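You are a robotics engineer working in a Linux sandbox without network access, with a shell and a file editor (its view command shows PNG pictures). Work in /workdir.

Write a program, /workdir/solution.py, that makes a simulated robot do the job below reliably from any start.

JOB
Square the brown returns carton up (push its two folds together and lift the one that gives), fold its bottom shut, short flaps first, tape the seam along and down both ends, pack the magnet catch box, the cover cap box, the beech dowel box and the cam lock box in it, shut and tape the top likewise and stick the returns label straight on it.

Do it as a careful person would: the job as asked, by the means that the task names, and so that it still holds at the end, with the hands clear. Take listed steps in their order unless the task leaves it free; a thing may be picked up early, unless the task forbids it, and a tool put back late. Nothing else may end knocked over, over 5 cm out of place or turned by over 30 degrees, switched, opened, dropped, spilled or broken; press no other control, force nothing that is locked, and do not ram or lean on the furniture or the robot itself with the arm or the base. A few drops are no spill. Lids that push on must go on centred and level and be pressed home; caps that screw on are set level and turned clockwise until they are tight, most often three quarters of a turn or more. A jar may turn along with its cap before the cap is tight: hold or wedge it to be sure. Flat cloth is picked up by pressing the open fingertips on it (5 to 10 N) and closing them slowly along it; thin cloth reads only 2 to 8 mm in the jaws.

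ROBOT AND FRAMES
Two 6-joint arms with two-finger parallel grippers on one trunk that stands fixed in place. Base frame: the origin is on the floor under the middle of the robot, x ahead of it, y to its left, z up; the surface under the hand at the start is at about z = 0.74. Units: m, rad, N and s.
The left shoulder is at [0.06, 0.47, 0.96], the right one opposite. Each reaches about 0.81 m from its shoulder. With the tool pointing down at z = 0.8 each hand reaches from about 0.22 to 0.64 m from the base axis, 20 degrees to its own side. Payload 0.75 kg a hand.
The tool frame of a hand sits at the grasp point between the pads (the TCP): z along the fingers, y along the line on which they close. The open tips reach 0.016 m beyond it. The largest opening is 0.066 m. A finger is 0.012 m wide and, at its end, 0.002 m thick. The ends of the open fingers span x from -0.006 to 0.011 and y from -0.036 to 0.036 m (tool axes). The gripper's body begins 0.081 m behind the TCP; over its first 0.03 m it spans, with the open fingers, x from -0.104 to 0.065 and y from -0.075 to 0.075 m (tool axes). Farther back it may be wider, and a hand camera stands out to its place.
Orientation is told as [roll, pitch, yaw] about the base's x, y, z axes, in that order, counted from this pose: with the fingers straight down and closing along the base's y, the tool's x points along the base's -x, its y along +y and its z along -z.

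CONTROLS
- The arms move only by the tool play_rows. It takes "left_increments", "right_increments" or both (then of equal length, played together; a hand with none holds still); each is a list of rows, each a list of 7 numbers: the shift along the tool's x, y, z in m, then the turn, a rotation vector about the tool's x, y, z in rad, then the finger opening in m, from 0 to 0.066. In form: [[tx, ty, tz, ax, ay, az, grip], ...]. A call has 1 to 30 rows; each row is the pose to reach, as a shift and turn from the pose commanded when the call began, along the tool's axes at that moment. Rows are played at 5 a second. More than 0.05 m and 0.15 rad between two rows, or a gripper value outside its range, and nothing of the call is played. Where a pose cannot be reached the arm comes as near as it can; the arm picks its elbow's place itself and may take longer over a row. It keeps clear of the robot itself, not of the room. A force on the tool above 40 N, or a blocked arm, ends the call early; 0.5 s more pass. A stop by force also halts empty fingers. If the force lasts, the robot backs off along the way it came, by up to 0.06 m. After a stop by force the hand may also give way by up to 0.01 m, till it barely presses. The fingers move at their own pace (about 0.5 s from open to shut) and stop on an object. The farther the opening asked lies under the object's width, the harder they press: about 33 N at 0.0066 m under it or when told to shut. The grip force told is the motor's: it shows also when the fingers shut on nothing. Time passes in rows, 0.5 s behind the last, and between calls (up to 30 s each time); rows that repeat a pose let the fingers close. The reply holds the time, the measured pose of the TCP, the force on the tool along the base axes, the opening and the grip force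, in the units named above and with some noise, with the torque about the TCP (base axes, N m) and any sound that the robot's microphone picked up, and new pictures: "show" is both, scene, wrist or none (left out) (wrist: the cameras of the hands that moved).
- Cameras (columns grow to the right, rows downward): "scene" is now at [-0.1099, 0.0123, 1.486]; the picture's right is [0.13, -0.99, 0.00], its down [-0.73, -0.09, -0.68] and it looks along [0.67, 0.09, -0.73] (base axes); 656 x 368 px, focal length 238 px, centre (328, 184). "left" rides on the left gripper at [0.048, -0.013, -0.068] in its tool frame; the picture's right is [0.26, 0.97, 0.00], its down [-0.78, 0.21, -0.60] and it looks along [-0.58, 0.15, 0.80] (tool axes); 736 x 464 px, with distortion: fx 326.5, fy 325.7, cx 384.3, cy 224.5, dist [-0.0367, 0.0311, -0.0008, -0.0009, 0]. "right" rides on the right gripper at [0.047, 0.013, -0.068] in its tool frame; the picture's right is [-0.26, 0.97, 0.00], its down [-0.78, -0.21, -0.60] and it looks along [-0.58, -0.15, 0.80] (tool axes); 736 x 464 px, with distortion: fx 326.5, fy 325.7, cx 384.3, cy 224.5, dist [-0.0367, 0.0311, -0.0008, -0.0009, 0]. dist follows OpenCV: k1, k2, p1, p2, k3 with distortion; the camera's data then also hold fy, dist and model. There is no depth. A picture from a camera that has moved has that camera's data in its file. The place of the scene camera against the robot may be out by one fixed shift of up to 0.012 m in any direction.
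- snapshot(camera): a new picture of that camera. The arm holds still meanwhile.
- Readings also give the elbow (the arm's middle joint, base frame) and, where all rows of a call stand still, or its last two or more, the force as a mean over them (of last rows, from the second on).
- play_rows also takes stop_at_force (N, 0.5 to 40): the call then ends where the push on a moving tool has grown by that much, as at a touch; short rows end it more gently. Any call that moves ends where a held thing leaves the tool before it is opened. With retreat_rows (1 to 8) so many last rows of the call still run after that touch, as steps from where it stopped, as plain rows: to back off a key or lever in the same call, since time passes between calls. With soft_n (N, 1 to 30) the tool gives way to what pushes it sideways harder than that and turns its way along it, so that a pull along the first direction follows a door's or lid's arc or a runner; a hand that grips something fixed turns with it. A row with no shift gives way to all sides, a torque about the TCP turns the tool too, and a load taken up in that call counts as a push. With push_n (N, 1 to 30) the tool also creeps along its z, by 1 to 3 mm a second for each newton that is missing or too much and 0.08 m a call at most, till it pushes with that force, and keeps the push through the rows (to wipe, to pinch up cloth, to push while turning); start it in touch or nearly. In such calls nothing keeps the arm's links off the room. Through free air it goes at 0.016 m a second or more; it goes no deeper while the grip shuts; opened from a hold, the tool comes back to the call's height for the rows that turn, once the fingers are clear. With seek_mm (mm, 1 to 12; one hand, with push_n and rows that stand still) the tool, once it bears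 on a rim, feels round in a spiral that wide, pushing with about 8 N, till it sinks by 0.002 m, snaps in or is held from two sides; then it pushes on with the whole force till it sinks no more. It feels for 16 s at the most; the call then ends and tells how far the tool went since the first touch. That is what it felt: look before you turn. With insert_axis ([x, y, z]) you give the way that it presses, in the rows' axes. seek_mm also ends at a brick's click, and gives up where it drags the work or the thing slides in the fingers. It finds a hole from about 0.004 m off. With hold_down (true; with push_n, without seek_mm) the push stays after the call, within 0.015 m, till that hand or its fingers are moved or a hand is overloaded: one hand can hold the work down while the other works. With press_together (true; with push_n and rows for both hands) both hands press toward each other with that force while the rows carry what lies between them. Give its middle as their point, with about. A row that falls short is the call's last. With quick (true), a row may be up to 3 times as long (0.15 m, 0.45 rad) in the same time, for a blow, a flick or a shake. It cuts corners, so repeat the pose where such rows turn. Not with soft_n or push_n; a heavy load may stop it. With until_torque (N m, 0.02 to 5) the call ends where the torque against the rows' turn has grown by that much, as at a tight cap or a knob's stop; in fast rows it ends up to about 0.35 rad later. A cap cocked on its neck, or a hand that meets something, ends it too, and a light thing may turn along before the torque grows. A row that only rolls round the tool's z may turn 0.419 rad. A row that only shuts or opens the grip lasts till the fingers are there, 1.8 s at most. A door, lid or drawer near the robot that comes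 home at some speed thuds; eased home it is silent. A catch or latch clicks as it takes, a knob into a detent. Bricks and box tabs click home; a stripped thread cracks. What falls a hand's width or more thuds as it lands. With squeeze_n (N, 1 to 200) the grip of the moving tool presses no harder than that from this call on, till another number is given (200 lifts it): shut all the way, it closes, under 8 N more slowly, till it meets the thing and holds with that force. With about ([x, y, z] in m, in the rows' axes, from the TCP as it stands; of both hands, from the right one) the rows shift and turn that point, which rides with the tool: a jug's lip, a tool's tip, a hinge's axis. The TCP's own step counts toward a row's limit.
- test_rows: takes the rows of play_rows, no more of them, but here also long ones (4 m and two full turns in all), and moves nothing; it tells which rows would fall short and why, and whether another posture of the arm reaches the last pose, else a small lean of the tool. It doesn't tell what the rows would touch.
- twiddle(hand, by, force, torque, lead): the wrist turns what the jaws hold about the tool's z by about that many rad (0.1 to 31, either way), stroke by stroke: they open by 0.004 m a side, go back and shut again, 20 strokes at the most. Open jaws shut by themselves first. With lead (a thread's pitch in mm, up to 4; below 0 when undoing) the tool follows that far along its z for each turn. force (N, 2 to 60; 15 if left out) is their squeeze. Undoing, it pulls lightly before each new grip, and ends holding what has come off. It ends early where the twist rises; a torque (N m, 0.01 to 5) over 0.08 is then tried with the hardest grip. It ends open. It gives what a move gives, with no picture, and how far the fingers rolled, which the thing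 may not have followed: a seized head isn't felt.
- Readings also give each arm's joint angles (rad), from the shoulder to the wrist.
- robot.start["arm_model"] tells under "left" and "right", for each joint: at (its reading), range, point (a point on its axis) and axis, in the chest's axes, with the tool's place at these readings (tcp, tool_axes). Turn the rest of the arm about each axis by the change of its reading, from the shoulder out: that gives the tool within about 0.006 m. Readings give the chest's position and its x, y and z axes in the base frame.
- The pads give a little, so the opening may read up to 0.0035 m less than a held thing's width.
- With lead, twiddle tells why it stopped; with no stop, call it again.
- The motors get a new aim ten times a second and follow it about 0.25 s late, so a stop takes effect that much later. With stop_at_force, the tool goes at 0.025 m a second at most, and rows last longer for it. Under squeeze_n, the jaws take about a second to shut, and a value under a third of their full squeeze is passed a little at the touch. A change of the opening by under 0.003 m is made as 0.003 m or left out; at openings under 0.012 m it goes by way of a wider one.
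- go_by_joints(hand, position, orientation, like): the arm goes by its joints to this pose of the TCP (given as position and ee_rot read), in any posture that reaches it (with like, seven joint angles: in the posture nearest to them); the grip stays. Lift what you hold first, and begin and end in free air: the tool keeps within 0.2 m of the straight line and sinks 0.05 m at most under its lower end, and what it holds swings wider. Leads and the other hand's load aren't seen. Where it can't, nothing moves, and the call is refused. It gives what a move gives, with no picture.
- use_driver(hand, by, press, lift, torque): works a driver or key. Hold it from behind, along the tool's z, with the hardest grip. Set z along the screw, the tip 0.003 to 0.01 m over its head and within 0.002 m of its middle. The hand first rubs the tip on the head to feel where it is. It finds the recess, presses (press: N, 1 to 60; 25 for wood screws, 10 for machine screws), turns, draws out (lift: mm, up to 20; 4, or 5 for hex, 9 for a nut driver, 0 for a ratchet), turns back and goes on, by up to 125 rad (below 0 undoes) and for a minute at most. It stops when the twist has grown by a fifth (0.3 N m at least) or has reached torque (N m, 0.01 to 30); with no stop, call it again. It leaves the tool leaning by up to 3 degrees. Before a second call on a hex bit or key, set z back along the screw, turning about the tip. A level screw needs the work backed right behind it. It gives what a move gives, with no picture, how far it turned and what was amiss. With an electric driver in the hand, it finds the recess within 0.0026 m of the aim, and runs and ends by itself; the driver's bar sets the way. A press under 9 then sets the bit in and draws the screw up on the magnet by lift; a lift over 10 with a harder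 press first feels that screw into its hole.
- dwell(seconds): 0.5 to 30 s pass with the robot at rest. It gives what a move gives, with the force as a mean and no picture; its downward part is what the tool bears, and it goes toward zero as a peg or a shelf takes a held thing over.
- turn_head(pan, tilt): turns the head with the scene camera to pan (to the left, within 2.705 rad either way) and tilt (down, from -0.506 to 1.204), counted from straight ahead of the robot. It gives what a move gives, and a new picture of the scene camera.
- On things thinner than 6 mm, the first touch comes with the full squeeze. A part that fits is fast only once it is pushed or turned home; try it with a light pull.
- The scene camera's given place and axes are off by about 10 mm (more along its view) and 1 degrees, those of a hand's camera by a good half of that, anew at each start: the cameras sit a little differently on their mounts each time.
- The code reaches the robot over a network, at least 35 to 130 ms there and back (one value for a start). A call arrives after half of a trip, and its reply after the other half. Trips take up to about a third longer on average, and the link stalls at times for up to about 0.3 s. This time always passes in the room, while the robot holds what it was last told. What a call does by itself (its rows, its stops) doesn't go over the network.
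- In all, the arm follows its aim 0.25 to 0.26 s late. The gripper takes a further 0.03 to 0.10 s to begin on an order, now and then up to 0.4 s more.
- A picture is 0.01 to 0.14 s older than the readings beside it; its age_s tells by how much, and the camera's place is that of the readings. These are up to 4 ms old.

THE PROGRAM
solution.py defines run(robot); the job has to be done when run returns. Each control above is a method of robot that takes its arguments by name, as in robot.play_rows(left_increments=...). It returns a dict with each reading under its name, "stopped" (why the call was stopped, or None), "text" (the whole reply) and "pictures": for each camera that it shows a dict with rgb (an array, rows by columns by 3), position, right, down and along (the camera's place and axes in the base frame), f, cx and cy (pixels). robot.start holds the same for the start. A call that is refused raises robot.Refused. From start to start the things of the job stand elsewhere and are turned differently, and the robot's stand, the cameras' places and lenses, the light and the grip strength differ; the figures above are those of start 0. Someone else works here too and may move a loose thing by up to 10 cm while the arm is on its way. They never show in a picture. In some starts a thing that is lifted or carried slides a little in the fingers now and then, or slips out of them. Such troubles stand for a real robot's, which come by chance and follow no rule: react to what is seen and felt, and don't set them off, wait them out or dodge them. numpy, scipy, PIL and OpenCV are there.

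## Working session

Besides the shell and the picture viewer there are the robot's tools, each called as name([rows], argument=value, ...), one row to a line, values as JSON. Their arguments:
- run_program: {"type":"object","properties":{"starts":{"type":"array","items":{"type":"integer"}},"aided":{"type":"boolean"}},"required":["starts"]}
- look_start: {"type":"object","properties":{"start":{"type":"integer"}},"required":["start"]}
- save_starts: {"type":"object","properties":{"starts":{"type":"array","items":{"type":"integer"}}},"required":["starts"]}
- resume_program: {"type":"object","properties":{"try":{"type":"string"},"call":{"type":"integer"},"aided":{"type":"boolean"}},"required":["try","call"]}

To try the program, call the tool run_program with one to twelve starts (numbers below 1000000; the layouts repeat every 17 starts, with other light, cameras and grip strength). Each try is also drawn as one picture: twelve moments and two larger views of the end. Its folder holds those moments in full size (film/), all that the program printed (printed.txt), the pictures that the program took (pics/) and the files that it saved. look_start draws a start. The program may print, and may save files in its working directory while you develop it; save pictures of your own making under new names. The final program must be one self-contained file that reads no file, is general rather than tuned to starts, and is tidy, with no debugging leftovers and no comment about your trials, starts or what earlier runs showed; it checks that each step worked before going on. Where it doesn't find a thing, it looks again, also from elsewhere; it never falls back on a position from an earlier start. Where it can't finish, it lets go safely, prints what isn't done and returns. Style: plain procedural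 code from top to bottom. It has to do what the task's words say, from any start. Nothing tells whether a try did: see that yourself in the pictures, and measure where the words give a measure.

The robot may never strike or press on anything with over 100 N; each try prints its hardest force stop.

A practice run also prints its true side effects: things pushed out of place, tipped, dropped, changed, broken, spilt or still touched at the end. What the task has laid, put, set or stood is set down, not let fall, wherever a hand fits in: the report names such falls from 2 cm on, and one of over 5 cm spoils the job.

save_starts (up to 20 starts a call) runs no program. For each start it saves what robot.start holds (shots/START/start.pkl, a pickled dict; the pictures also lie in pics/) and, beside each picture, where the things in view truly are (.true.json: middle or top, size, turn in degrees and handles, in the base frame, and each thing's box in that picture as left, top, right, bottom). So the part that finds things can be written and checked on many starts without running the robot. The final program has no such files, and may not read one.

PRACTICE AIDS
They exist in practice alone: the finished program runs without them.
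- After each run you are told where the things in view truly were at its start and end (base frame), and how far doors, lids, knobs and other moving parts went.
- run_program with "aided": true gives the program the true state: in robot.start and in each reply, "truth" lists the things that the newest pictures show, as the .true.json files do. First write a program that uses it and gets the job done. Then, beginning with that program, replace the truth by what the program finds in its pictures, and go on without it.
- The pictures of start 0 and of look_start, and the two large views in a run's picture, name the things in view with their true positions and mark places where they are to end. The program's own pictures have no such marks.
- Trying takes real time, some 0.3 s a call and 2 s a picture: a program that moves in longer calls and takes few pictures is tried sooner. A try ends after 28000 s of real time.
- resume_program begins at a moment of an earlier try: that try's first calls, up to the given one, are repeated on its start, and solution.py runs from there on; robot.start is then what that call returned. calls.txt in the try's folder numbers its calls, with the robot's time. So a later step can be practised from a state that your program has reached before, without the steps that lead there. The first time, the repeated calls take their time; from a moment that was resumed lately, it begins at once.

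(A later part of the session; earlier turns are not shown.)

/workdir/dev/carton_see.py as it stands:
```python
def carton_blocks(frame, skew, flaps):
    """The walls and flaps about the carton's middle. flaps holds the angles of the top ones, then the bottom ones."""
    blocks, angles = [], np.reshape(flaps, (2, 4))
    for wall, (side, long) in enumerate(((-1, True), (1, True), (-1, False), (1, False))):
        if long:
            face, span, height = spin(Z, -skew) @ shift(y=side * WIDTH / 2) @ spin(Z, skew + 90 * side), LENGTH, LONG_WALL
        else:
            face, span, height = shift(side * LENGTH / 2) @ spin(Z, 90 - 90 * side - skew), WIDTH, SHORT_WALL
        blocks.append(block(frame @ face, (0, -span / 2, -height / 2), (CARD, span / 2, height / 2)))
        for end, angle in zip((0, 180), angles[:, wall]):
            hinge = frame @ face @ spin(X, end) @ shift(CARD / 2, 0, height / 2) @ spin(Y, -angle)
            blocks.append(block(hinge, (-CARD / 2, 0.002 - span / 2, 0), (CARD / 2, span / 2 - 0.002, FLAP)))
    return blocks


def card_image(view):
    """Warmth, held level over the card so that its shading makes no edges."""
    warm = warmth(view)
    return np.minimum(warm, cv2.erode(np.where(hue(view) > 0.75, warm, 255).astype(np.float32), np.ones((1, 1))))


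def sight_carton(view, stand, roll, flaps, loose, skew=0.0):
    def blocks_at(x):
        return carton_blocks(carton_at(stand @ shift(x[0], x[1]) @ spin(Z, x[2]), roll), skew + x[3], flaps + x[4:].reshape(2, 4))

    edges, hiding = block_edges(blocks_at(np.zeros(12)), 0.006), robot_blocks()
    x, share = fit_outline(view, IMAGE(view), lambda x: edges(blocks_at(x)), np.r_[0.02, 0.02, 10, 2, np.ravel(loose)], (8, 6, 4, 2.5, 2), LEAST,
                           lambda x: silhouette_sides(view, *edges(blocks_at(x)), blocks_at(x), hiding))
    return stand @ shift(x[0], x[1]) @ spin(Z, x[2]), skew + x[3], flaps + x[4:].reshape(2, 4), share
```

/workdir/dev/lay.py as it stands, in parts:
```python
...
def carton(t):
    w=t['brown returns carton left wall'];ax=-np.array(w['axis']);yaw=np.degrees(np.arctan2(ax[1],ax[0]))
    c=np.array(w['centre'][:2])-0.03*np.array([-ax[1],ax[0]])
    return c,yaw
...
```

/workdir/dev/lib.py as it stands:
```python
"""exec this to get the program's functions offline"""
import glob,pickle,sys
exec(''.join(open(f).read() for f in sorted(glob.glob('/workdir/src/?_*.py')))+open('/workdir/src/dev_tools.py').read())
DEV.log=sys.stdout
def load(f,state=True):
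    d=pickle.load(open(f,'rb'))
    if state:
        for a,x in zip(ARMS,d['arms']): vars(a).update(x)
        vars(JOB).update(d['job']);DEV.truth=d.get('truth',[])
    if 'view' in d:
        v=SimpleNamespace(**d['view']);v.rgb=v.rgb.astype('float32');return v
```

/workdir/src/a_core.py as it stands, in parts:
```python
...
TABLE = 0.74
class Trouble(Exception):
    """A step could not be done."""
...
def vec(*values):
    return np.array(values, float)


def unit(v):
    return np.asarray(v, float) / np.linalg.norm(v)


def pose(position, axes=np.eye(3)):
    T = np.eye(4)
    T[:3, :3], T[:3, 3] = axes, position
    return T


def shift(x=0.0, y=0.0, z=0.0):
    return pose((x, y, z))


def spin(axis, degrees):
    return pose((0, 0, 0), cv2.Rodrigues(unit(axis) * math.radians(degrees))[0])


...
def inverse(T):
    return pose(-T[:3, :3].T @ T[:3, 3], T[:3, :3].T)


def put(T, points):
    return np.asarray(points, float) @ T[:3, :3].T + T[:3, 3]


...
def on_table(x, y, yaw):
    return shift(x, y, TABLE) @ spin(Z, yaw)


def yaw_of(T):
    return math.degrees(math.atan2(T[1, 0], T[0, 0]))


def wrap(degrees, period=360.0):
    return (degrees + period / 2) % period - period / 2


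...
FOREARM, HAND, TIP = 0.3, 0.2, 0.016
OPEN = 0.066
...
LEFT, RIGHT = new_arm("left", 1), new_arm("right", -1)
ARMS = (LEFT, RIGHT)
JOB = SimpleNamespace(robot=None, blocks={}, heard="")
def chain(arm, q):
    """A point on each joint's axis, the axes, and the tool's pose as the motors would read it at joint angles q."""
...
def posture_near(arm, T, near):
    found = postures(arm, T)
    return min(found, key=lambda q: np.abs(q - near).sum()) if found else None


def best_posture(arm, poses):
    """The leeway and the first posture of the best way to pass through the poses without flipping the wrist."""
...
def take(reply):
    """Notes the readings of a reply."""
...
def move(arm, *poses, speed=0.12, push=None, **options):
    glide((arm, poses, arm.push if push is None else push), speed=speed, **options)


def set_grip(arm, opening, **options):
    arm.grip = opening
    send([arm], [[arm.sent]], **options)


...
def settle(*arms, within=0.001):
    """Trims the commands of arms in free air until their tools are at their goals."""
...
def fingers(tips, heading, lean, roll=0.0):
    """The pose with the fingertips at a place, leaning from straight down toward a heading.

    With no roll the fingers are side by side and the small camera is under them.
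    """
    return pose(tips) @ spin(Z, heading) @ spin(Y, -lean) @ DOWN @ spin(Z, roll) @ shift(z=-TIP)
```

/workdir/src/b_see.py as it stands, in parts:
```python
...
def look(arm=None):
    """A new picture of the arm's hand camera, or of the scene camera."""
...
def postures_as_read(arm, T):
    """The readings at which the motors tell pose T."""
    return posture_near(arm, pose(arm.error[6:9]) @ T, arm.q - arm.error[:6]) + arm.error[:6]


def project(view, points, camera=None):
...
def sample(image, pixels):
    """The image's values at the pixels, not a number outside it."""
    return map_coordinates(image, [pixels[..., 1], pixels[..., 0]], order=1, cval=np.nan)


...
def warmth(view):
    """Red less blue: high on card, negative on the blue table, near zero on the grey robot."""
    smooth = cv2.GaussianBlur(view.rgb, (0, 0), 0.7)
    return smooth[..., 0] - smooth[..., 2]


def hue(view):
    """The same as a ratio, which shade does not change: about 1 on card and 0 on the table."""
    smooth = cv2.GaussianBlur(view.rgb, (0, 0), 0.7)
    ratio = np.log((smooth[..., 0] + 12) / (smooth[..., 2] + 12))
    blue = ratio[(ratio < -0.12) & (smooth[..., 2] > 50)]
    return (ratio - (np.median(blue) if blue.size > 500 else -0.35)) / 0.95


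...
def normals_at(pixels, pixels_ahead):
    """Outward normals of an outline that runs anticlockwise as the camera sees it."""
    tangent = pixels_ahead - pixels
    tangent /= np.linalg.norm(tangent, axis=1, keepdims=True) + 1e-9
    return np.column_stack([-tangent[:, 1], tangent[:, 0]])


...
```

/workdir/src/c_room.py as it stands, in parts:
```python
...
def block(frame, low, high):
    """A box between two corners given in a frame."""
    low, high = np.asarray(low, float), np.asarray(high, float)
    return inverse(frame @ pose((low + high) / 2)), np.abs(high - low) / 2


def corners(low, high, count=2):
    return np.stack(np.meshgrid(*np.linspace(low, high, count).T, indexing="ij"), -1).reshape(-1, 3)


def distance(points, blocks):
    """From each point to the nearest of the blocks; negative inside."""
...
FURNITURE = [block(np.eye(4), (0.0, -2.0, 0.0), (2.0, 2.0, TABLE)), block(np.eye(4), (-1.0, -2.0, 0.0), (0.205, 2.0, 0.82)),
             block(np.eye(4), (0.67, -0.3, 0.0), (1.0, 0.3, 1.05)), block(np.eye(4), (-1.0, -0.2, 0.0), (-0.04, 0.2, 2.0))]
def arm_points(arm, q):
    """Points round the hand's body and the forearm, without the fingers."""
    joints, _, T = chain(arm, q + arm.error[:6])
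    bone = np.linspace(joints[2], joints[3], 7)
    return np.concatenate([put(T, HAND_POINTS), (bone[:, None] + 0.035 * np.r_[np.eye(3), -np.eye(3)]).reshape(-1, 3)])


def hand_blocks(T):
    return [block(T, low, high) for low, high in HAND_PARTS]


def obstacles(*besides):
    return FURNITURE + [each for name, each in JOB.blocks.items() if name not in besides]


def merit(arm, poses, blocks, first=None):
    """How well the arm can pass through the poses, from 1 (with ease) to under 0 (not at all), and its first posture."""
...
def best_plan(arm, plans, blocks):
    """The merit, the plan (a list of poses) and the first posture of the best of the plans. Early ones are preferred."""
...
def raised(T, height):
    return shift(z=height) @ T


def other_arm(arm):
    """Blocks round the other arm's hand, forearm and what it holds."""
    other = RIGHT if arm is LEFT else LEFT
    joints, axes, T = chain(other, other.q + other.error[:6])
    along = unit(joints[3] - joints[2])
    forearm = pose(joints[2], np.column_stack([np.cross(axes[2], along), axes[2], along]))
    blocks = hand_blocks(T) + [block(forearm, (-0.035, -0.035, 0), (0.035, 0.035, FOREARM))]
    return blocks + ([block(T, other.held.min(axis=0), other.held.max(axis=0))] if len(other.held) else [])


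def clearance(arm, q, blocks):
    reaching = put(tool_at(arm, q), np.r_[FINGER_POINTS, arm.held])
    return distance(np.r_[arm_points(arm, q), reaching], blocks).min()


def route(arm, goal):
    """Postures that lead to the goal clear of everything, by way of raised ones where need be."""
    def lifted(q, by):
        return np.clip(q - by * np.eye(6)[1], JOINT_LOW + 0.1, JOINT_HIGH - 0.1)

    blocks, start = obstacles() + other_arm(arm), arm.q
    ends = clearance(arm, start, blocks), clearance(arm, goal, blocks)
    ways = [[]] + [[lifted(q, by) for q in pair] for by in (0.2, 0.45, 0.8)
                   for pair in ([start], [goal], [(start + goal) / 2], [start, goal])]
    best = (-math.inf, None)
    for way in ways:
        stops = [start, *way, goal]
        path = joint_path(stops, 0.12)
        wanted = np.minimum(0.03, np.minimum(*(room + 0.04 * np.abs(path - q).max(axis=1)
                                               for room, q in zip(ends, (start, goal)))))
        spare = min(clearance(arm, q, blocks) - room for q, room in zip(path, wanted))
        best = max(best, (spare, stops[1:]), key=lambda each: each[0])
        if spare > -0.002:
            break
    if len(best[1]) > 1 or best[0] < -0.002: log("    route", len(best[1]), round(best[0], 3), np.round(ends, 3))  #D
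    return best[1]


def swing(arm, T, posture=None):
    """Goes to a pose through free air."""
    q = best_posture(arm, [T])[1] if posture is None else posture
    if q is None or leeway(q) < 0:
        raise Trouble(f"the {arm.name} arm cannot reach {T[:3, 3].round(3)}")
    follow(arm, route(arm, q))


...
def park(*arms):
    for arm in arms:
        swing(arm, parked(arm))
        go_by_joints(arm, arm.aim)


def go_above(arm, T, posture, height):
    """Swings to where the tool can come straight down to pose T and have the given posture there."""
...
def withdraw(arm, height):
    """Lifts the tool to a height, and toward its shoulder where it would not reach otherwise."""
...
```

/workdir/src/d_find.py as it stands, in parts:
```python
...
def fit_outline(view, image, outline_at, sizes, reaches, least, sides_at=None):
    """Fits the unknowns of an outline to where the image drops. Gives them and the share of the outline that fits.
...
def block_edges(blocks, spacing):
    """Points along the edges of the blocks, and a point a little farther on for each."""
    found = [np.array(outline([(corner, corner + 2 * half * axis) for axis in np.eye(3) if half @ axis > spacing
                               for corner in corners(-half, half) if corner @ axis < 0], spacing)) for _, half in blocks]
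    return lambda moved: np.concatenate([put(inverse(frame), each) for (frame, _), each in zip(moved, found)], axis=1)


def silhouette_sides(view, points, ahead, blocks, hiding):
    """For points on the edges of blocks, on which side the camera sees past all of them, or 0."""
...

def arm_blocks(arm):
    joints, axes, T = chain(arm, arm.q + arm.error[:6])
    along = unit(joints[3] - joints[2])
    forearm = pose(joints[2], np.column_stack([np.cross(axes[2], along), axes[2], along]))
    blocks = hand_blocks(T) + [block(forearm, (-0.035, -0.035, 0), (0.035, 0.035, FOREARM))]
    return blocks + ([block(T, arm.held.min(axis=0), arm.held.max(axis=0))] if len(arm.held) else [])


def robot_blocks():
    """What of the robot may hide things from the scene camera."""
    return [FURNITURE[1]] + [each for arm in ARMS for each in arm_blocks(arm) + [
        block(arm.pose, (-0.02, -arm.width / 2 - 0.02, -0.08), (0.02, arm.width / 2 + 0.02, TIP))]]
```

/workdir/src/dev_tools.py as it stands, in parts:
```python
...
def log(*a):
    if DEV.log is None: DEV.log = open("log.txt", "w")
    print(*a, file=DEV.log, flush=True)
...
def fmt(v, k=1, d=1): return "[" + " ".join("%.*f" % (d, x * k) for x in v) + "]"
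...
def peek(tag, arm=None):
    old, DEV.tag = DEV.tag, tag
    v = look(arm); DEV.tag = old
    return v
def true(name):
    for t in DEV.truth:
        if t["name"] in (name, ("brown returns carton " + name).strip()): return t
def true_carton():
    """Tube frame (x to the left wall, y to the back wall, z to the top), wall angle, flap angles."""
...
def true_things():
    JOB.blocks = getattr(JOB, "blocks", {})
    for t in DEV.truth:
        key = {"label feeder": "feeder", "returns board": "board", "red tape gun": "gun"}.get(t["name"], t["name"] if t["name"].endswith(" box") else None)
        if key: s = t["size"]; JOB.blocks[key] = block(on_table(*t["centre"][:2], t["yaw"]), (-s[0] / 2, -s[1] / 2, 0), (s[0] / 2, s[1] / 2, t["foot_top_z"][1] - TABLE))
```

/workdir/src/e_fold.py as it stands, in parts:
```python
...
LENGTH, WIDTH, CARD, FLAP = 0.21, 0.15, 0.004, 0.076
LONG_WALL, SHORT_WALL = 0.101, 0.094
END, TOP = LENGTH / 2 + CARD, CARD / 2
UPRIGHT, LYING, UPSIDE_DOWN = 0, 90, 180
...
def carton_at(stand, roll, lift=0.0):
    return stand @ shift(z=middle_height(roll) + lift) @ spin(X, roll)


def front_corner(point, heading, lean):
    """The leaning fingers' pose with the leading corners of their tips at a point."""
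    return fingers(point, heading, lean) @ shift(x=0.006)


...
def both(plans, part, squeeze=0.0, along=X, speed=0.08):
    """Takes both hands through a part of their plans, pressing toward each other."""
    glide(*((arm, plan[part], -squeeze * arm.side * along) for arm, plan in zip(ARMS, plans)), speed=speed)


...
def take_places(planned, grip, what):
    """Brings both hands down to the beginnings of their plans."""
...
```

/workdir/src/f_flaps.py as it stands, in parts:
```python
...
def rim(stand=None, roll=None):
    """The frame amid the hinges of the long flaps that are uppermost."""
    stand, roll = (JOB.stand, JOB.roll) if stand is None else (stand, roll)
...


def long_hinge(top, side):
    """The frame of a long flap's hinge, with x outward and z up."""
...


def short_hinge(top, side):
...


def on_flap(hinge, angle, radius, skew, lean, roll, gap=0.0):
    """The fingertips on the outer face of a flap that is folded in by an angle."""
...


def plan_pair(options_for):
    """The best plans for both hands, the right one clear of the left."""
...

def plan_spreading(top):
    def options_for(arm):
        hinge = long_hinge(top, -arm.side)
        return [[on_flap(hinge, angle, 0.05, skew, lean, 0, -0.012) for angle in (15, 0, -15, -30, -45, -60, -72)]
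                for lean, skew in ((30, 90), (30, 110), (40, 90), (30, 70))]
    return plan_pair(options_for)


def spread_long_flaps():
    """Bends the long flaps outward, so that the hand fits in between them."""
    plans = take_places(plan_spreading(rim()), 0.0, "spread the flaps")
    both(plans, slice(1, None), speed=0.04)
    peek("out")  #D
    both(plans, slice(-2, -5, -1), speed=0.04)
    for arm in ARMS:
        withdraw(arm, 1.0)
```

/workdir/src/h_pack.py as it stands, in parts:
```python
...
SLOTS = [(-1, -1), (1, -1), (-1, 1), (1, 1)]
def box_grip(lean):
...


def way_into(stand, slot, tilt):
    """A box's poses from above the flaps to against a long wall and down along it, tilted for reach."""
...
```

View /workdir/dev/v.png

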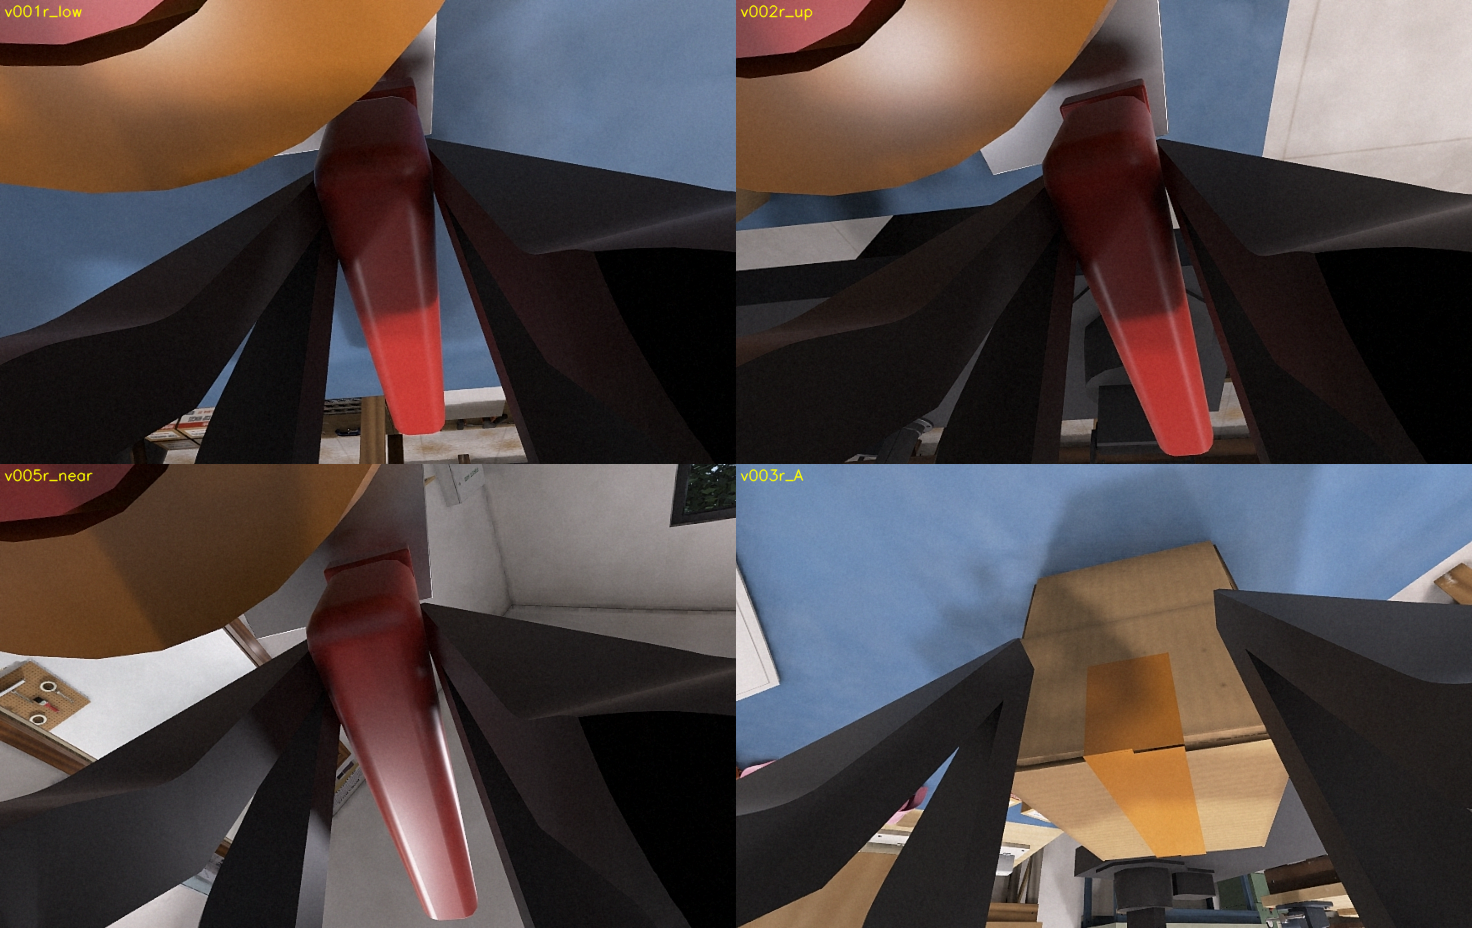

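```bash
cd /workdir; python3 - <<'E'
s=open('src/c_room.py').read()
a=s.index('def other_arm(arm):'); b=s.index('def clearance(')
s=s[:a]+'''def arm_blocks(arm):
    """Blocks round an arm's hand, its forearm and what it holds."""
    joints, axes, T = chain(arm, arm.q + arm.error[:6])
    along = unit(joints[3] - joints[2])
    forearm = pose(joints[2], np.column_stack([np.cross(axes[2], along), axes[2], along]))
    blocks = hand_blocks(T) + [block(forearm, (-0.035, -0.035, 0), (0.035, 0.035, FOREARM))]
    return blocks + ([block(T, arm.held.min(axis=0), arm.held.max(axis=0))] if len(arm.held) else [])


'''+s[b:]
s=s.replace("obstacles() + other_arm(arm), arm.q","obstacles() + arm_blocks(RIGHT if arm is LEFT else LEFT), arm.q")
s=s.replace('''    return FURNITURE + [each for name, each in JOB.blocks.items() if name not in besides]''','''    return FURNITURE + [each for name, blocks in JOB.blocks.items() if name not in besides for each in blocks]''')
open('src/c_room.py','w').write(s)
s=open('src/d_find.py').read()
a=s.index('def arm_blocks(arm):'); b=s.index('def robot_blocks(')
s=s[:a]+s[b:]
open('src/d_find.py','w').write(s)

s=open('src/e_fold.py').read()
s=s.replace('''def front_corner(''','''def carton_blocks(frame, skew, flaps):
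    """The walls and flaps about the carton's middle.

    flaps has a row of angles for the top and one for the bottom: the two long flaps, then the two short ones.
    """
    blocks = []
    for wall, side in enumerate((-1, 1, -1, 1)):
        if wall < 2:
            face, span, height = spin(Z, -skew) @ shift(y=side * WIDTH / 2) @ spin(Z, skew + 90 * side), LENGTH, LONG_WALL
        else:
            face, span, height = shift(side * LENGTH / 2) @ spin(Z, 90 - 90 * side - skew), WIDTH, SHORT_WALL
        blocks.append(block(frame @ face, (0, -span / 2, -height / 2), (CARD, span / 2, height / 2)))
        for end, angle in zip((0, 180), flaps[:, wall]):
            hinge = frame @ face @ spin(X, end) @ shift(CARD / 2, 0, height / 2) @ spin(Y, -angle)
            blocks.append(block(hinge, (-CARD / 2, 0.002 - span / 2, 0), (CARD / 2, span / 2 - 0.002, FLAP)))
    return blocks


def upper_flaps():
    """The angles of the flaps that are uppermost; writing to them changes what is known of the carton."""
    return JOB.flaps[int(JOB.roll == UPSIDE_DOWN)]


def spot_carton(view):
    """The stand, to a centimetre, near the known one at which the carton's outline best parts card from the rest."""
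    vote, best = np.clip(4 * (hue(view) - 0.6), -1, 1), (-math.inf, None)
    moves = corners((-0.14, -0.14, 0), (0.14, 0.14, 0), 29)[::29]
    for turn in range(-48, 49, 8):
        stand = JOB.stand @ spin(Z, turn)
        blocks = carton_blocks(carton_at(stand, JOB.roll), JOB.skew, JOB.flaps)
        points, ahead = block_edges(blocks, 0.012)(blocks)
        sides = silhouette_sides(view, points, ahead, blocks, [])
        normals = (normals_at(project(view, points), project(view, ahead)) * sides[:, None])[sides != 0]
        pixels = project(view, points[sides != 0] + moves[:, None])
        score = np.nan_to_num(sample(vote, pixels - 3 * normals) - sample(vote, pixels + 3 * normals)).mean(axis=1)
        score -= 0.5 * np.linalg.norm(moves, axis=1) + 0.002 * abs(turn)
        best = max(best, (score.max(), pose(moves[score.argmax()]) @ stand), key=lambda each: each[0])
    return best[1]


def sight_carton(view, stand, loose):
    """Fits the carton's stand, skew and flaps. Gives them and the share of the outline that fits."""
    def unpack(x):
        return stand @ shift(x[0], x[1]) @ spin(Z, x[2]), JOB.skew + x[3], JOB.flaps + x[4:].reshape(2, 4)

    def blocks_at(x):
        moved, skew, flaps = unpack(x)
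        return carton_blocks(carton_at(moved, JOB.roll), skew, flaps)

    play = np.full((2, 4), 0.5)
    play[int(JOB.roll == UPSIDE_DOWN)] = loose
    edges, hiding = block_edges(blocks_at(np.zeros(12)), 0.006), robot_blocks()
    x, share = fit_outline(view, warmth(view), lambda x: edges(blocks_at(x)), np.r_[0.02, 0.02, 10, 2, play.ravel()],
                           (8, 6, 4, 2.5, 2), 10, lambda x: silhouette_sides(view, *edges(blocks_at(x)), blocks_at(x), hiding))
    return *unpack(x), share


def see_carton(loose=1.0):
    """Finds the carton anew, and its upper flaps within about so many degrees. Gives how far it had moved."""
    for _ in range(3):
        view = look()
        stand, skew, flaps, share = sight_carton(view, spot_carton(view), loose)
        compare_carton(stand, skew, flaps, share)  #D
        if share > 0.5:
            moved = np.abs(put(stand, (END * X, -END * X)) - put(JOB.stand, (END * X, -END * X))).max()
            JOB.stand, JOB.skew, JOB.flaps = stand, skew, flaps
            JOB.blocks["carton"] = carton_blocks(carton_at(stand, JOB.roll), skew, flaps)
            return moved
        take(JOB.robot.dwell(seconds=1.0))
    raise Trouble("the carton is not to be seen as it should stand")


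def front_corner(''',1)
open('src/e_fold.py','w').write(s)

s=open('src/dev_tools.py').read()
s=s.replace("JOB.blocks[key] = block(on_table(*t[\"centre\"][:2], t[\"yaw\"]), (-s[0] / 2, -s[1] / 2, 0), (s[0] / 2, s[1] / 2, t[\"foot_top_z\"][1] - TABLE))","JOB.blocks[key] = [block(on_table(*t[\"centre\"][:2], t[\"yaw\"]), (-s[0] / 2, -s[1] / 2, 0), (s[0] / 2, s[1] / 2, t[\"foot_top_z\"][1] - TABLE))]")
s+='''def compare_carton(stand, skew, flaps, share):
    K, phi, fl = true_carton()
    text = "    carton (%.3f %.3f %.1f) skew %.1f flaps %s share %.2f" % (*stand[:2, 3], yaw_of(stand), skew, fmt(flaps[int(JOB.roll == 180)], 1, 0), share)
    if K is not None: text += " ERR %s %.1f skew %.1f" % (fmt((stand - K)[:2, 3], 1000), wrap(yaw_of(stand) - yaw_of(K), 180), phi - 90)
    log(text)
def gun_true():
    t = true("red tape gun")
    return pose(t["centre"]) @ spin(Z, t["yaw"]) @ shift(0.0343 + 0.1074, 0.008 - 0.0624)
'''
open('src/dev_tools.py','w').write(s)

s=open('src/f_flaps.py').read()
a=s.index('def plan_spreading(')
s=s[:a]+'''def plan_spreading(top):
    def options_for(arm):
        hinge = long_hinge(top, -arm.side)
        return [[on_flap(hinge, angle, 0.05, skew, lean, 0, -0.012) for angle in (15, 0, -15, -30, -45, -60, -78)]
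                for lean, skew in ((30, 90), (30, 110), (40, 90), (30, 70))]
    return plan_pair(options_for)


def plan_short_folds(top):
    def options_for(arm):
        hinge = short_hinge(top, arm.side)
        return [[on_flap(hinge, 0, 0.045, 0, 20, roll, 0.02)]
                + [on_flap(hinge, angle, 0.045, 0, np.interp(angle, (90, 135, 180), (20, 10, -5)), roll)
                   for angle in range(0, 166, 15)] for roll in (90, -90)]
    return plan_pair(options_for)


def plan_long_folds(top, first):
    """Plans to fold in the long flaps, which stand at the first angle."""
    def options_for(arm):
        hinge = long_hinge(top, -arm.side)
        return [[on_flap(hinge, first, 0.06, skew, lean, roll, 0.028)]
                + [on_flap(hinge, angle, np.interp(angle, (-30, 0), (0.055, 0.04)), skew, lean, roll)
                   for angle in np.linspace(first, 108, 10)]
                for lean in (40, 50) for skew in (30, 0, -30, 45, -45) for roll in (180, 90, -90)]
    return plan_pair(options_for)


def bend_flaps(planned, what, back):
    """Takes both hands through their plans, lets the creases set, and goes back by some poses before it lifts them."""
    plans = take_places(planned, 0.0, what)
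    both(plans, slice(1, None), speed=0.04)
    peek("bent")  #D
    take(JOB.robot.dwell(seconds=5))
    both(plans, slice(-2, -2 - back, -1), speed=0.05)
    for arm in ARMS:
        withdraw(arm, rim()[2, 3] + 0.13)
    park(LEFT, RIGHT)


def spread_long_flaps():
    """Bends the long flaps outward, so that the hand fits in between them."""
    bend_flaps(plan_spreading(rim()), "spread the flaps", 4)
    upper_flaps()[:2] = -33
    see_carton(10)


def fold_short_flaps():
    """Folds the short flaps well past level, so that they spring back to level."""
    bend_flaps(plan_short_folds(rim()), "fold the short flaps", 6)
    upper_flaps()[2:] = 90
    see_carton(12)


def fold_long_flaps():
    bend_flaps(plan_long_folds(rim(), upper_flaps()[:2].min()), "fold the long flaps", 5)
    upper_flaps()[:2] = 52
    see_carton(12)
'''
open('src/f_flaps.py','w').write(s)
E
cat > src/g_tape.py <<'E'


# ---------------------------------------------------------------- taping

# The gun's frame lies amid its roller, with x along the handle toward the nose and y toward the blade and the roll.
ROLLER = 0.012
GUN_LOW, GUN_HIGH = vec(-0.295, -0.012, -0.029), vec(0.012, 0.118, 0.029)
GUN_MASS, GUN_MIDDLE, GUN_HANDLE = 0.24, vec(-0.1, 0.05, 0), vec(-0.182, 0.037, 0)
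GUN_GRIP = fingers(GUN_HANDLE - 0.008 * Z, 0, -3, 180)
ON_END, ON_TOP, DOWN_END = END + ROLLER, TOP + ROLLER, -0.05

# The roller's place along and above the seam, and how far the nose is swung forward from straight down.
GUN_WAY = [(-0.145, 0.04, 10), (-0.14, DOWN_END, 15), (-ON_END, DOWN_END, 15), (-ON_END, 0, 10), (-0.11, 0.02, 20),
           (-0.045, ON_TOP, 15), (0, ON_TOP, -10), (0.07, ON_TOP, -10), (0.095, ON_TOP, -42), (0.13, ON_TOP, -60),
           (ON_END, DOWN_END, -62), (ON_END, DOWN_END, -30), (0.16, -0.03, -30), (0.16, 0.04, -30)]


def gun_at(x, z, nose, top=None, hold=None):
    """The tool's pose with the roller at a place over the seam, and the gun's nose swung forward from straight down."""
    top, hold = (rim(), JOB.hold) if top is None else (top, hold)
    return top @ pose((x, 0, z), np.column_stack([-Z, -X, Y])) @ spin(Z, -nose) @ hold


def plan_taping(top, hold=GUN_GRIP):
    return merit(RIGHT, [gun_at(*each, top, hold) for each in GUN_WAY], obstacles("carton", "gun"))


def plan_end_hold(top):
    """The left hand's open fingers on both long flaps, at the end where the tape stops."""
    return best_plan(LEFT, [[top @ fingers((0.085, 0, z), 180, lean, 180) for z in (0.075, 0.004)] for lean in (6, 12, 0)],
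                     obstacles("carton"))


def plan_side_hold(top):
    """The left hand's fingers on the far long flap, out of the gun's way."""
    return best_plan(LEFT, [[top @ fingers((0.05, -0.057, z), heading, 27, 180) for z in (0.045, 0.005)]
                            for heading in (110, 100, 120)], obstacles("carton"))


def hold_down(planned, force):
    score, plan, posture = planned
    if score <= 0:
        raise Trouble("the left arm finds no way to hold the carton down")
    LEFT.grip = OPEN
    swing(LEFT, plan[0], posture)
    move(LEFT, plan[1], speed=0.04)
    move(LEFT, *[plan[1]] * 3, push=-force * Z)


def let_up():
    move(LEFT, *[LEFT.goal] * 2, push=0 * Z)
    move(LEFT, raised(LEFT.goal, 0.04), speed=0.05)


def plan_gun_grip(gun):
    """The way down to the handle. The wrist cannot roll quite half round, which a slight cant makes up for."""
    grips = [gun @ pose(GUN_HANDLE) @ spin(X, cant) @ spin(Z, twist) @ pose(-GUN_HANDLE) @ GUN_GRIP
             for twist in (0, 2, -2, 4, -4, 8, -8) for cant in (0, 2, -2, 3.5, -3.5)]
    for grip in grips:
        room, posture = best_posture(RIGHT, [raised(grip, z) for z in (0.06, 0.03, 0)])
        if room > 0.04:
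            return grip, posture
    raise Trouble("the right arm finds no way to the tape gun's handle")


def carry_gun(hold):
    """Notes the tool's pose in the frame of the gun that it holds."""
    JOB.hold, gun = hold, inverse(hold)
    RIGHT.point, RIGHT.load = gun[:3, 3], (GUN_MASS, put(gun, GUN_MIDDLE))
    RIGHT.held = put(gun, corners(GUN_LOW, GUN_HIGH, 3))


def empty_hand(arm):
    arm.point, arm.load, arm.held = np.zeros(3), (0.0, np.zeros(3)), np.zeros((0, 3))


def take_gun():
    grip, posture = plan_gun_grip(JOB.gun)
    RIGHT.grip = 0.05
    swing(RIGHT, raised(grip, 0.06), posture)
    peek("over", RIGHT)  #D
    move(RIGHT, raised(grip, 0.03), grip, speed=0.06)
    settle(RIGHT)
    set_grip(RIGHT, 0.0, squeeze_n=200)
    peek("low", RIGHT)  #D
    JOB.blocks.pop("gun", None)
    carry_gun(GUN_GRIP)
    move(RIGHT, raised(grip, 0.03), speed=0.04)
    move(RIGHT, raised(grip, 0.06), speed=0.1)
    peek("up", RIGHT)  #D
    see_gun_in_hand()


def put_gun_back():
    """Lays the gun down where it was taken from."""
    grip, posture = plan_gun_grip(JOB.gun)
    grip = grip @ inverse(GUN_GRIP) @ JOB.hold
    go_above(RIGHT, grip, posture_near(RIGHT, grip, posture), 0.9)
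    move(RIGHT, raised(grip, 0.03))
    move(RIGHT, grip, speed=0.03)
    empty_hand(RIGHT)
    move(RIGHT, grip)
    set_grip(RIGHT, 0.05)
    move(RIGHT, raised(grip, 0.07))
    JOB.blocks["gun"] = [block(JOB.gun, GUN_LOW, GUN_HIGH)]
    park(RIGHT)


def heard(sound):
    """Whether the sound has been heard since the last time of asking."""
    was, JOB.heard = sound in JOB.heard, JOB.heard.replace(sound, "")
    return was


def roll_to(x, z, nose, press, ahead, slack):
    """Rolls on to a place, pressing on the carton, and pulling the harder the more the roller trails.

    Gives how far off that place the roller ends.
    """
    tape, top = JOB.tape, rim()
    goal = vec(x, 0, z) + tape.offset
    for _ in range(5):
        push = top[:3, :3] @ (press + tape.pull * ahead + tape.aside * Y)
        move(RIGHT, gun_at(goal[0], goal[2], nose), push=push, speed=0.04)
        off = put(inverse(top) @ RIGHT.pose, RIGHT.point) - goal
        log("  R", fmt(goal - tape.offset, 1000, 0), "off", fmt(off, 1000), "pull %.1f aside %.1f" % (tape.pull, tape.aside), "w%.1f" % (RIGHT.width * 1000), "e5 %.0f" % (1000 * (postures_as_read(RIGHT, RIGHT.sent) - RIGHT.q)[5]), JOB.heard[-10:])  #D
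        tape.pull = np.clip(tape.pull - 300 * (off @ ahead), -2, 8)
        tape.aside = np.clip(tape.aside - 250 * off[1], -5, 5)
        if off @ ahead > -slack:
            return off
    raise Trouble("the tape gun is stuck")


def anchor_tape():
    """Presses the tape's end on the first end wall, and rolls up until the tape is heard to come off the roll."""
    tape = JOB.tape
    for force in (4.5, 5.5, 6.5):
        tape.pull = 0.0
        roll_to(-ON_END - 0.005, DOWN_END, 15, 0 * X, -Z, 0.004)
        tape.pull = 0.0
        tape.offset[0] += roll_to(-ON_END, DOWN_END, 15, force * X, Z, 1.0)[0] - 0.002
        heard("rip")
        tape.pull = 1.0
        for z in (-0.034, -0.018):
            roll_to(-ON_END, z, 14, force * X, Z, 0.008)
        if heard("rip"):
            return
        roll_to(-ON_END - 0.005, -0.018, 15, 0 * X, Z, 1.0)
    raise Trouble("the tape does not stick to the carton")


def tape_onto_top():
    tape = JOB.tape
    roll_to(-ON_END, -0.002, 10, 4 * X, Z, 0.003)
    roll_to(0.002 - ON_END, 0.010, 15, 3.5 * X, Z, 0.003)
    roll_to(0.008 - ON_END, ON_TOP + 0.006, 20, 2.5 * X, Z, 0.002)
    tape.pull, tape.offset = 2.0, tape.offset / 2
    roll_to(-0.095, ON_TOP + 0.008, 20, 0 * Z, X, 0.005)
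    tape.offset[2] = roll_to(-0.092, ON_TOP + 0.003, 20, -7 * Z, X, 0.006)[2] + 0.003
    for x in (-0.07, -0.045):
        roll_to(x, ON_TOP, 15, -7 * Z, X, 0.006)


def tape_along_and_down():
    """The roller goes round the second edge without pressing, which would tip the carton."""
    tape = JOB.tape
    tape.pull = 0.5
    for x, nose, force in ((-0.02, -10, 6), (0.01, -10, 6), (0.04, -10, 6), (0.07, -10, 6), (0.09, -20, 5),
                           (0.095, -42, 4), (0.103, -48, 3)):
        roll_to(x, ON_TOP, nose, -force * Z, X, 0.008)
    roll_to(0.115, ON_TOP + 0.002, -55, 0 * Z, X, 0.004)
    roll_to(ON_END + 0.009, ON_TOP, -60, 0 * Z, X, 0.004)
    tape.pull, tape.offset = 0.3, np.zeros(3)
    roll_to(ON_END + 0.009, 0.0, -62, 0 * Z, -Z, 0.004)
    roll_to(ON_END + 0.007, -0.012, -62, 0 * Z, -Z, 0.004)
    for z in (-0.014, -0.03, DOWN_END):
        roll_to(ON_END, z, -62, -2.5 * X, -Z, 0.006)


def cut_tape():
    """Swings the blade into the tape."""
    heard("snap")
    for nose in (-52, -44, -38, -32, -26, -20):
        roll_to(ON_END, DOWN_END, nose, -2 * X, -Z, 0.02)
        if heard("snap"):
            move(RIGHT, gun_at(ON_END + 0.02, DOWN_END, nose), push=0 * Z, speed=0.03)
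            return move(RIGHT, *(gun_at(*each) for each in GUN_WAY[-2:]), speed=0.08)
    raise Trouble("the tape is not cut")


def tape_seam():
    """Holds the long flaps shut, and runs the tape up one end, along the seam and down the other end."""
    take_gun()
    hold_down(plan_end_hold(rim()), 10)
    upper_flaps()[:] = 90
    see_carton()
    score, posture = plan_taping(rim(), JOB.hold)
    log("   taping", round(score, 2))  #D
    if score <= 0:
        raise Trouble("the right arm finds no way along the seam")
    swing(RIGHT, gun_at(*GUN_WAY[0]), posture)
    see_gun_in_hand()
    move(RIGHT, gun_at(*GUN_WAY[0]), gun_at(*GUN_WAY[1]), speed=0.06)
    JOB.tape = SimpleNamespace(offset=np.zeros(3), pull=0.0, aside=0.0)
    anchor_tape()
    tape_onto_top()
    peek("top")  #D
    let_up()
    move(LEFT, shift(0.04, 0.1, 0.05) @ LEFT.goal)
    hold_down(plan_side_hold(rim()), 14)
    tape_along_and_down()
    peek("b")  #D
    cut_tape()
    let_up()
    park(LEFT)
    put_gun_back()
    see_carton(15)
E
cat > dev/t7.py <<'E'
exec(open('dev/lib.py').read())
import time
JOB.blocks={}
def sc(x): return min(max(x,-0.9),0.99)
for roll in (180,0):
  print('roll',roll,'tape / endhold / sidehold / short / long')
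  for h in (120,135,150):
    for x in (0.35,0.38,0.41):
      row=[]
      for y in (-0.09,-0.05,-0.01,0.03):
        top=rim(on_table(x,y,h),roll)
        r=[plan_taping(top)[0],plan_end_hold(top)[0],plan_side_hold(top)[0],plan_short_folds(top)[0],plan_long_folds(top,0 if roll else -33)[0]]
        row.append(' '.join('%2d'%int(sc(v)*10) for v in r))
      print(h,x,' | '.join(row))
E
time python3 dev/t7.py
```

```text
roll 180 tape / endhold / sidehold / short / long
120 0.35  9 -1  9  9  9 |  9 -3  9  9  9 |  5 -3  9  9  9 | -9 -1  9  9  9
120 0.38  9 -3  5  9  7 |  9 -2  9  9  9 |  5 -1  9  9  9 | -9  0  9  9  9
120 0.41  9 -2 -9  9 -9 |  9  0  8  9  5 |  4  0  9  9  8 | -9  2  9  6  9
135 0.35  2  8  9  9  9 |  2  7  9  9  9 |  2  6  9  9  9 |  2  4  9  5  9
135 0.38  9  6  9  9  9 |  9  5  9  9  9 |  9  4  9  5  9 |  9  2  9 -9  9
135 0.41  9  5  9  9  9 |  9  3  9  2  9 |  9  2  9 -9  9 |  9  0  9 -9  9
150 0.35 -3  9  9  9  9 | -3  9  9  3  9 | -3  9  9 -9  9 | -3  9  9 -9  9
150 0.38  8  9  9 -1  9 |  8  9  9 -9  9 |  8  9  9 -9  9 |  8  9  9 -9  9
150 0.41  9  2  9 -9  9 |  9  9  9 -9  9 |  9  9  9 -9  9 |  9  9  9 -9  9
roll 0 tape / endhold / sidehold / short / long
120 0.35  3 -1  9  9  8 |  3 -3  9  9  9 |  0 -2  9  9  9 | -9  0  9  9  9
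120 0.38  3 -3  9  9  5 |  3 -2  9  9  8 |  0  0  9  9  9 | -9  0  9  9  9
120 0.41  3 -2  5  8 -9 |  3  0  9  9  4 |  0  0  9  9  7 | -9  2  9  6  9
135 0.35  2  8  9  9  9 |  2  8  9  9  9 |  2  7  9  9  9 |  2  6  9  9  9
135 0.38  3  6  9  9  9 |  3  5  9  9  9 |  3  4  9  9  8 |  3  2  9  4  9
135 0.41  3  5  9  7  9 |  3  3  9  9  9 |  3  2  9  2  9 |  3  0  9 -9  9
150 0.35 -3  9  9  9  9 | -3  9  9  9  9 | -3  9  9  1  9 | -3  9  9 -9  9
150 0.38  3  9  9  8  9 |  3  9  9  0  9 |  3  9  9 -9  9 |  3  9  9 -9  9
150 0.41  3  9  9 -9  9 |  3  9  9 -9  9 |  3  9  9 -9  9 |  3  9  9 -9  9
real	0m7.400s
user	0m7.383s
sys	0m0.068s
```

```bash
cd /workdir; cat > dev/t8.py <<'E'
exec(open('dev/lib.py').read())
JOB.blocks={}
top=rim(on_table(0.38,-0.05,135),0)
s,q=plan_taping(top)
for e in GUN_WAY:
    q=posture_near(RIGHT,gun_at(*e,top,GUN_GRIP),q); d=distance(arm_points(RIGHT,q),FURNITURE)
    print(e,q.round(2),round(d.min(),3),d.argmin())
def sc(x): return min(max(x,-0.9),0.99)
flaps=np.array([[-33,-33,0,0],[90,90,90,90.]])
for h in (60,75,90,105,120,135,150):
  for x in (0.33,0.36,0.39):
    row=[]
    for y in (-0.08,-0.05,-0.02,0.01,0.04):
        S=on_table(x,y,h); blocks=FURNITURE+carton_blocks(carton_at(S,0),0,flaps)
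        r=[best_plan(LEFT,[[b@box_grip(18) for b in way_into(S,slot,t)] for t in (0,6,12)],blocks)[0] for slot in SLOTS]
        row.append(' '.join('%2d'%int(sc(v)*10) for v in r))
    print(h,x,' | '.join(row))
E
time python3 dev/t8.py
```

```text
(-0.145, 0.04, 10) [ 0.37  0.2   2.08 -0.56 -0.85  0.58] 0.15 2
(-0.14, -0.05, 15) [ 0.34  0.47  2.11 -0.48 -1.11  0.51] 0.143 126
(-0.121, -0.05, 15) [ 0.39  0.45  2.14 -0.42 -1.11  0.48] 0.143 126
(-0.121, 0, 10) [ 0.43  0.28  2.15 -0.42 -0.96  0.45] 0.166 2
(-0.11, 0.02, 20) [ 0.39  0.28  2.12 -0.48 -0.94  0.66] 0.154 2
(-0.045, 0.014, 15) [ 0.62  0.22  2.21 -0.2  -0.92  0.39] 0.184 78
(0, 0.014, -10) [ 0.99  0.18  2.19  0.25 -0.86 -0.35] 0.175 78
(0.07, 0.014, -10) [ 1.19  0.23  2.1   0.51 -0.89 -0.54] 0.155 132
(0.095, 0.014, -42) [ 1.46  0.43  1.86  0.82 -0.96 -1.31] 0.093 60
(0.13, 0.014, -60) [ 1.59  0.64  1.63  0.96 -1.   -1.73] 0.039 60
(0.121, -0.05, -62) [ 1.59  0.78  1.63  0.88 -1.09 -1.62] 0.012 24
(0.121, -0.05, -30) [ 1.45  0.54  1.9   0.75 -1.06 -0.98] 0.073 132
(0.16, -0.03, -30) [ 1.52  0.55  1.78  0.86 -1.02 -1.11] 0.072 60
(0.16, 0.04, -30) [ 1.52  0.4   1.74  0.96 -0.91 -1.29] 0.072 60
60 0.33  3  0 -9 -9 |  4  0 -9 -9 |  4  0  3  0 |  4  0  4  0 |  4  0  3  0
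60 0.36  1  0 -9 -9 |  4  0 -9 -9 |  4  0 -9 -9 |  4  0  4  0 |  4  0  3  0
60 0.39 -9 -9 -9 -9 |  3  0 -9 -9 |  4  0 -9 -9 |  4  0 -9 -9 |  4  0  3  0
75 0.33  3  0 -9 -9 |  4  0  2 -9 |  4  0  4  0 |  4  0  4  0 |  4  0  4  0
75 0.36  1  0 -9 -9 |  3  0 -9 -9 |  4  0  3  0 |  4  0  4  0 |  4  0  4  0
75 0.39 -9 -9 -9 -9 |  3  0 -9 -9 |  4  0 -1 -9 |  4  0  2  0 |  4  0  4  0
90 0.33  3  0 -9 -9 |  4  0  3  0 |  4  0  4  0 |  4  0  4  0 |  4  0  4  0
90 0.36  0 -9 -9 -9 |  2  0  0 -9 |  4  0  3  0 |  4  0  4  0 |  4  0  4  0
90 0.39 -9 -9 -9 -9 |  3  0 -9 -9 |  4  0  2 -9 |  4  0  3  0 |  4  0  4  0
105 0.33  2  0  0 -9 |  3  0  3  0 |  4  0  4  0 |  4  0  4  0 |  4  0  4  0
105 0.36  0 -9 -9 -9 |  3  0  2 -9 |  4  0  3  0 |  4  0  4  0 |  4  0  4  0
105 0.39 -9 -9 -9 -9 |  2  0 -9 -9 |  3  0  3  0 |  4  0  4  0 |  4  0  4  0
120 0.33  1 -9  2 -9 |  2  0  2  0 |  4  0  4  0 |  4  0  4  0 |  4  0  4  0
120 0.36 -9 -9 -9 -9 |  3  0  3  0 |  4  0  4  0 |  4  0  4  0 |  4  0  4  0
120 0.39 -9 -9 -9 -9 |  1 -9  0 -9 |  3  0  3  0 |  4  0  4  0 |  4  0  4  0
135 0.33 -9 -9  3  0 |  3  0  4  0 |  4  0  4  0 |  4  0  4  0 |  4  0  4  0
135 0.36 -9 -9  0 -9 |  2 -9  3  0 |  3  0  4  0 |  4  0  4  0 |  4  0  4  0
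135 0.39 -9 -9 -9 -9 | -9 -9  2 -1 |  3  0  2  0 |  4  0  4  0 |  4  0  4  0
150 0.33 -9 -9  3  0 |  3  0  4  0 |  4  0  4  0 |  4  0  4  0 |  4  0  4  0
150 0.36 -9 -9  1 -1 |  0 -9  2  0 |  2  0  4  0 |  4  0  4  0 |  4  0  4  0
150 0.39 -9 -9 -9 -9 | -9 -9  3  0 |  3 -1  4  0 |  4  0  4  0 |  4  0  4  0
real	0m7.097s
user	0m7.255s
sys	0m0.036s
```

```bash
cd /workdir; grep -h "out of reach" runs/05[789]_start3/log.txt | cut -c1-420 | head -3; grep -h -B4 "out of reach" runs/059_start3/log.txt | grep -v "joints allow" | cut -c1-140 | head; cat dev/lay.py | head -30; python3 dev/lay.py 2>&1 | tail -20 | cut -c1-200
```

```text
    !! None left hand out of reach, approached as far as the arm can: row 8 (row 8: the arm would meet the robot's body; short by 0.007 m and 0.0 rad)|left joints allow a turn about the tool's z of: [0.0, -0.524]|right joints allow a turn about the tool's z of: [5.236, -0.698] ['stopped', 'text', 'clock', 'left hand out of reach, approached as far as the arm can', "left joints allow a turn about the tool's z of", "ri
    !! None left hand out of reach, approached as far as the arm can: row 6 (row 6: the arm would meet the robot's body; short by 0.007 m and 0.0 rad)|left joints allow a turn about the tool's z of: [0.0, -0.524]|right joints allow a turn about the tool's z of: [5.061, -0.873] ['stopped', 'text', 'clock', 'left hand out of reach, approached as far as the arm can', "left joints allow a turn about the tool's z of", "ri
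    353 r p[0.477 -0.221 0.990] e[0.1 -1.3 0.8] r[-0.3 -0.7 -0.2] f[-13 -4 -1] w65.6 q[0.2 0.7 0.9 0.8 1.9 -1.9]
    354 l p[0.260 0.056 0.824] e[-1.6 -1.1 6.8] r[-0.1 0.3 -0.4] f[-0 -2 2] w66.0 q[1.3 0.3 2.3 -2.1 0.4 2.5]
    354 r p[0.475 -0.220 0.818] e[-1.7 -0.1 0.4] r[-0.2 -0.2 0.4] f[2 1 2] w65.6 q[0.2 0.9 1.1 0.7 1.6 -2.2]
--
    361 r p[0.407 -0.114 0.818] e[0.7 -0.5 0.1] r[-0.0 -0.2 0.0] f[-7 -5 2] w65.6 q[0.5 0.9 1.2 0.8 1.5 -2.2]
    362 l p[0.227 0.092 0.825] e[6.5 -5.6 -32.5] r[-0.1 0.0 -0.1] f[2 -7 -6] w66.0 q[1.4 0.3 2.4 -1.9 0.5 2.6]
    362 r p[0.460 -0.160 0.819] e[0.3 -1.6 -38.3] r[0.0 -0.5 0.1] f[-12 -4 2] w65.6 q[0.4 1.0 1.0 0.7 1.6 -2.2]
import json,glob,pickle,numpy as np,cv2
from PIL import Image
def T(s):
    out={}
    for f in glob.glob(f'/workdir/shots/{s}/pics/*.true.json'):
        for t in json.load(open(f))['things']: out[t['name']]=t
    return out
def carton(t):
    w=t['brown returns carton left wall'];ax=-np.array(w['axis']);yaw=np.degrees(np.arctan2(ax[1],ax[0]))
    c=np.array(w['centre'][:2])-0.03*np.array([-ax[1],ax[0]])
    return c,yaw
if __name__=='__main__':
  ims=[]
  for s in range(17):
    t=T(s);im=np.full((190,360,3),255,'uint8')
    px=lambda p:(int(180-p[1]*280),int(190-(p[0]-0.1)*280))
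    def rect(c,yaw,x0,x1,y0,y1,col):
        a=np.radians(yaw);R=np.array([[np.cos(a),-np.sin(a)],[np.sin(a),np.cos(a)]])
        cv2.polylines(im,[np.array([px(c[:2]+R@np.array(p)) for p in ((x0,y0),(x1,y0),(x1,y1),(x0,y1))])],True,col,1)
    c,yaw=carton(t);rect(c,yaw,-.1265,.1265,-.255,.105,(160,90,20));rect(c,yaw,-.05,.05,-.105,.105,(160,90,20))
    row=[s,c.round(3),round(yaw)]
    for n,v in t.items():
        if n.startswith('brown') or 'size' not in v:continue
        z=v['size'];rect(np.array(v['centre']),v['yaw'],-z[0]/2,z[0]/2,-z[1]/2,z[1]/2,(0,0,200))
        if n in('returns board','returns label','red tape gun'):row+=[n.split()[-1],v['centre'][:2],round(v['yaw'])]
    cv2.line(im,px((.195,1)),px((.195,-1)),(0,0,0));cv2.line(im,px((.1,0)),px((.8,0)),(200,200,200));cv2.putText(im,str(s),(2,14),0,.5,(0,0,0));im[0]=0;im[:,0]=0
    ims.append(im);print(*row)
  ims+=[ims[0]*0]*3
  Image.fromarray(np.vstack([np.hstack(ims[i:i+4]) for i in range(0,20,4)])).save('dev/v.png')
0 [ 0.39 -0.04] 2 label [0.514, -0.385] -90 board [0.392, 0.272] -33
1 [0.459 0.054] 8 label [0.517, -0.276] -77 board [0.393, 0.341] -98
2 [ 0.43  -0.004] 2 label [0.551, -0.317] -78 board [0.416, 0.253] -71
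3 [0.41  0.005] 0 label [0.514, -0.335] -90 board [0.381, 0.289] 159
4 [ 0.455 -0.047] -1 label [0.532, -0.366] -99 board [0.455, 0.219] 26
5 [ 0.365 -0.015] 27 label [0.501, -0.325] -75 board [0.355, 0.354] 179
6 [ 0.405 -0.039] 28 label [0.611, -0.362] -82 board [0.54, 0.229] -87
7 [0.41  0.055] 0 label [0.514, -0.285] -90 board [0.508, 0.292] -83
8 [ 0.401 -0.129] -6 label [0.527, -0.41] -103 board [0.369, 0.17] -44
9 [ 0.469 -0.05 ] -16 label [0.606, -0.375] -96 board [0.424, 0.214] 90
10 [0.464 0.055] 13 label [0.476, -0.316] -104 board [0.4, 0.329] -13
11 [ 0.397 -0.028] -2 label [0.497, -0.375] -77 board [0.354, 0.226] 71
12 [0.435 0.002] -7 label [0.484, -0.359] -89 board [0.384, 0.299] 118
13 [ 0.429 -0.068] 6 label [0.573, -0.428] -80 board [0.423, 0.198] -180
14 [ 0.44  -0.074] -19 label [0.558, -0.411] -84 board [0.487, 0.184] -4
15 [0.41  0.105] 0 label [0.514, -0.235] -90 board [0.404, 0.391] 164
16 [ 0.422 -0.034] 1 label [0.56, -0.361] -80 board [0.422, 0.272] -174
```

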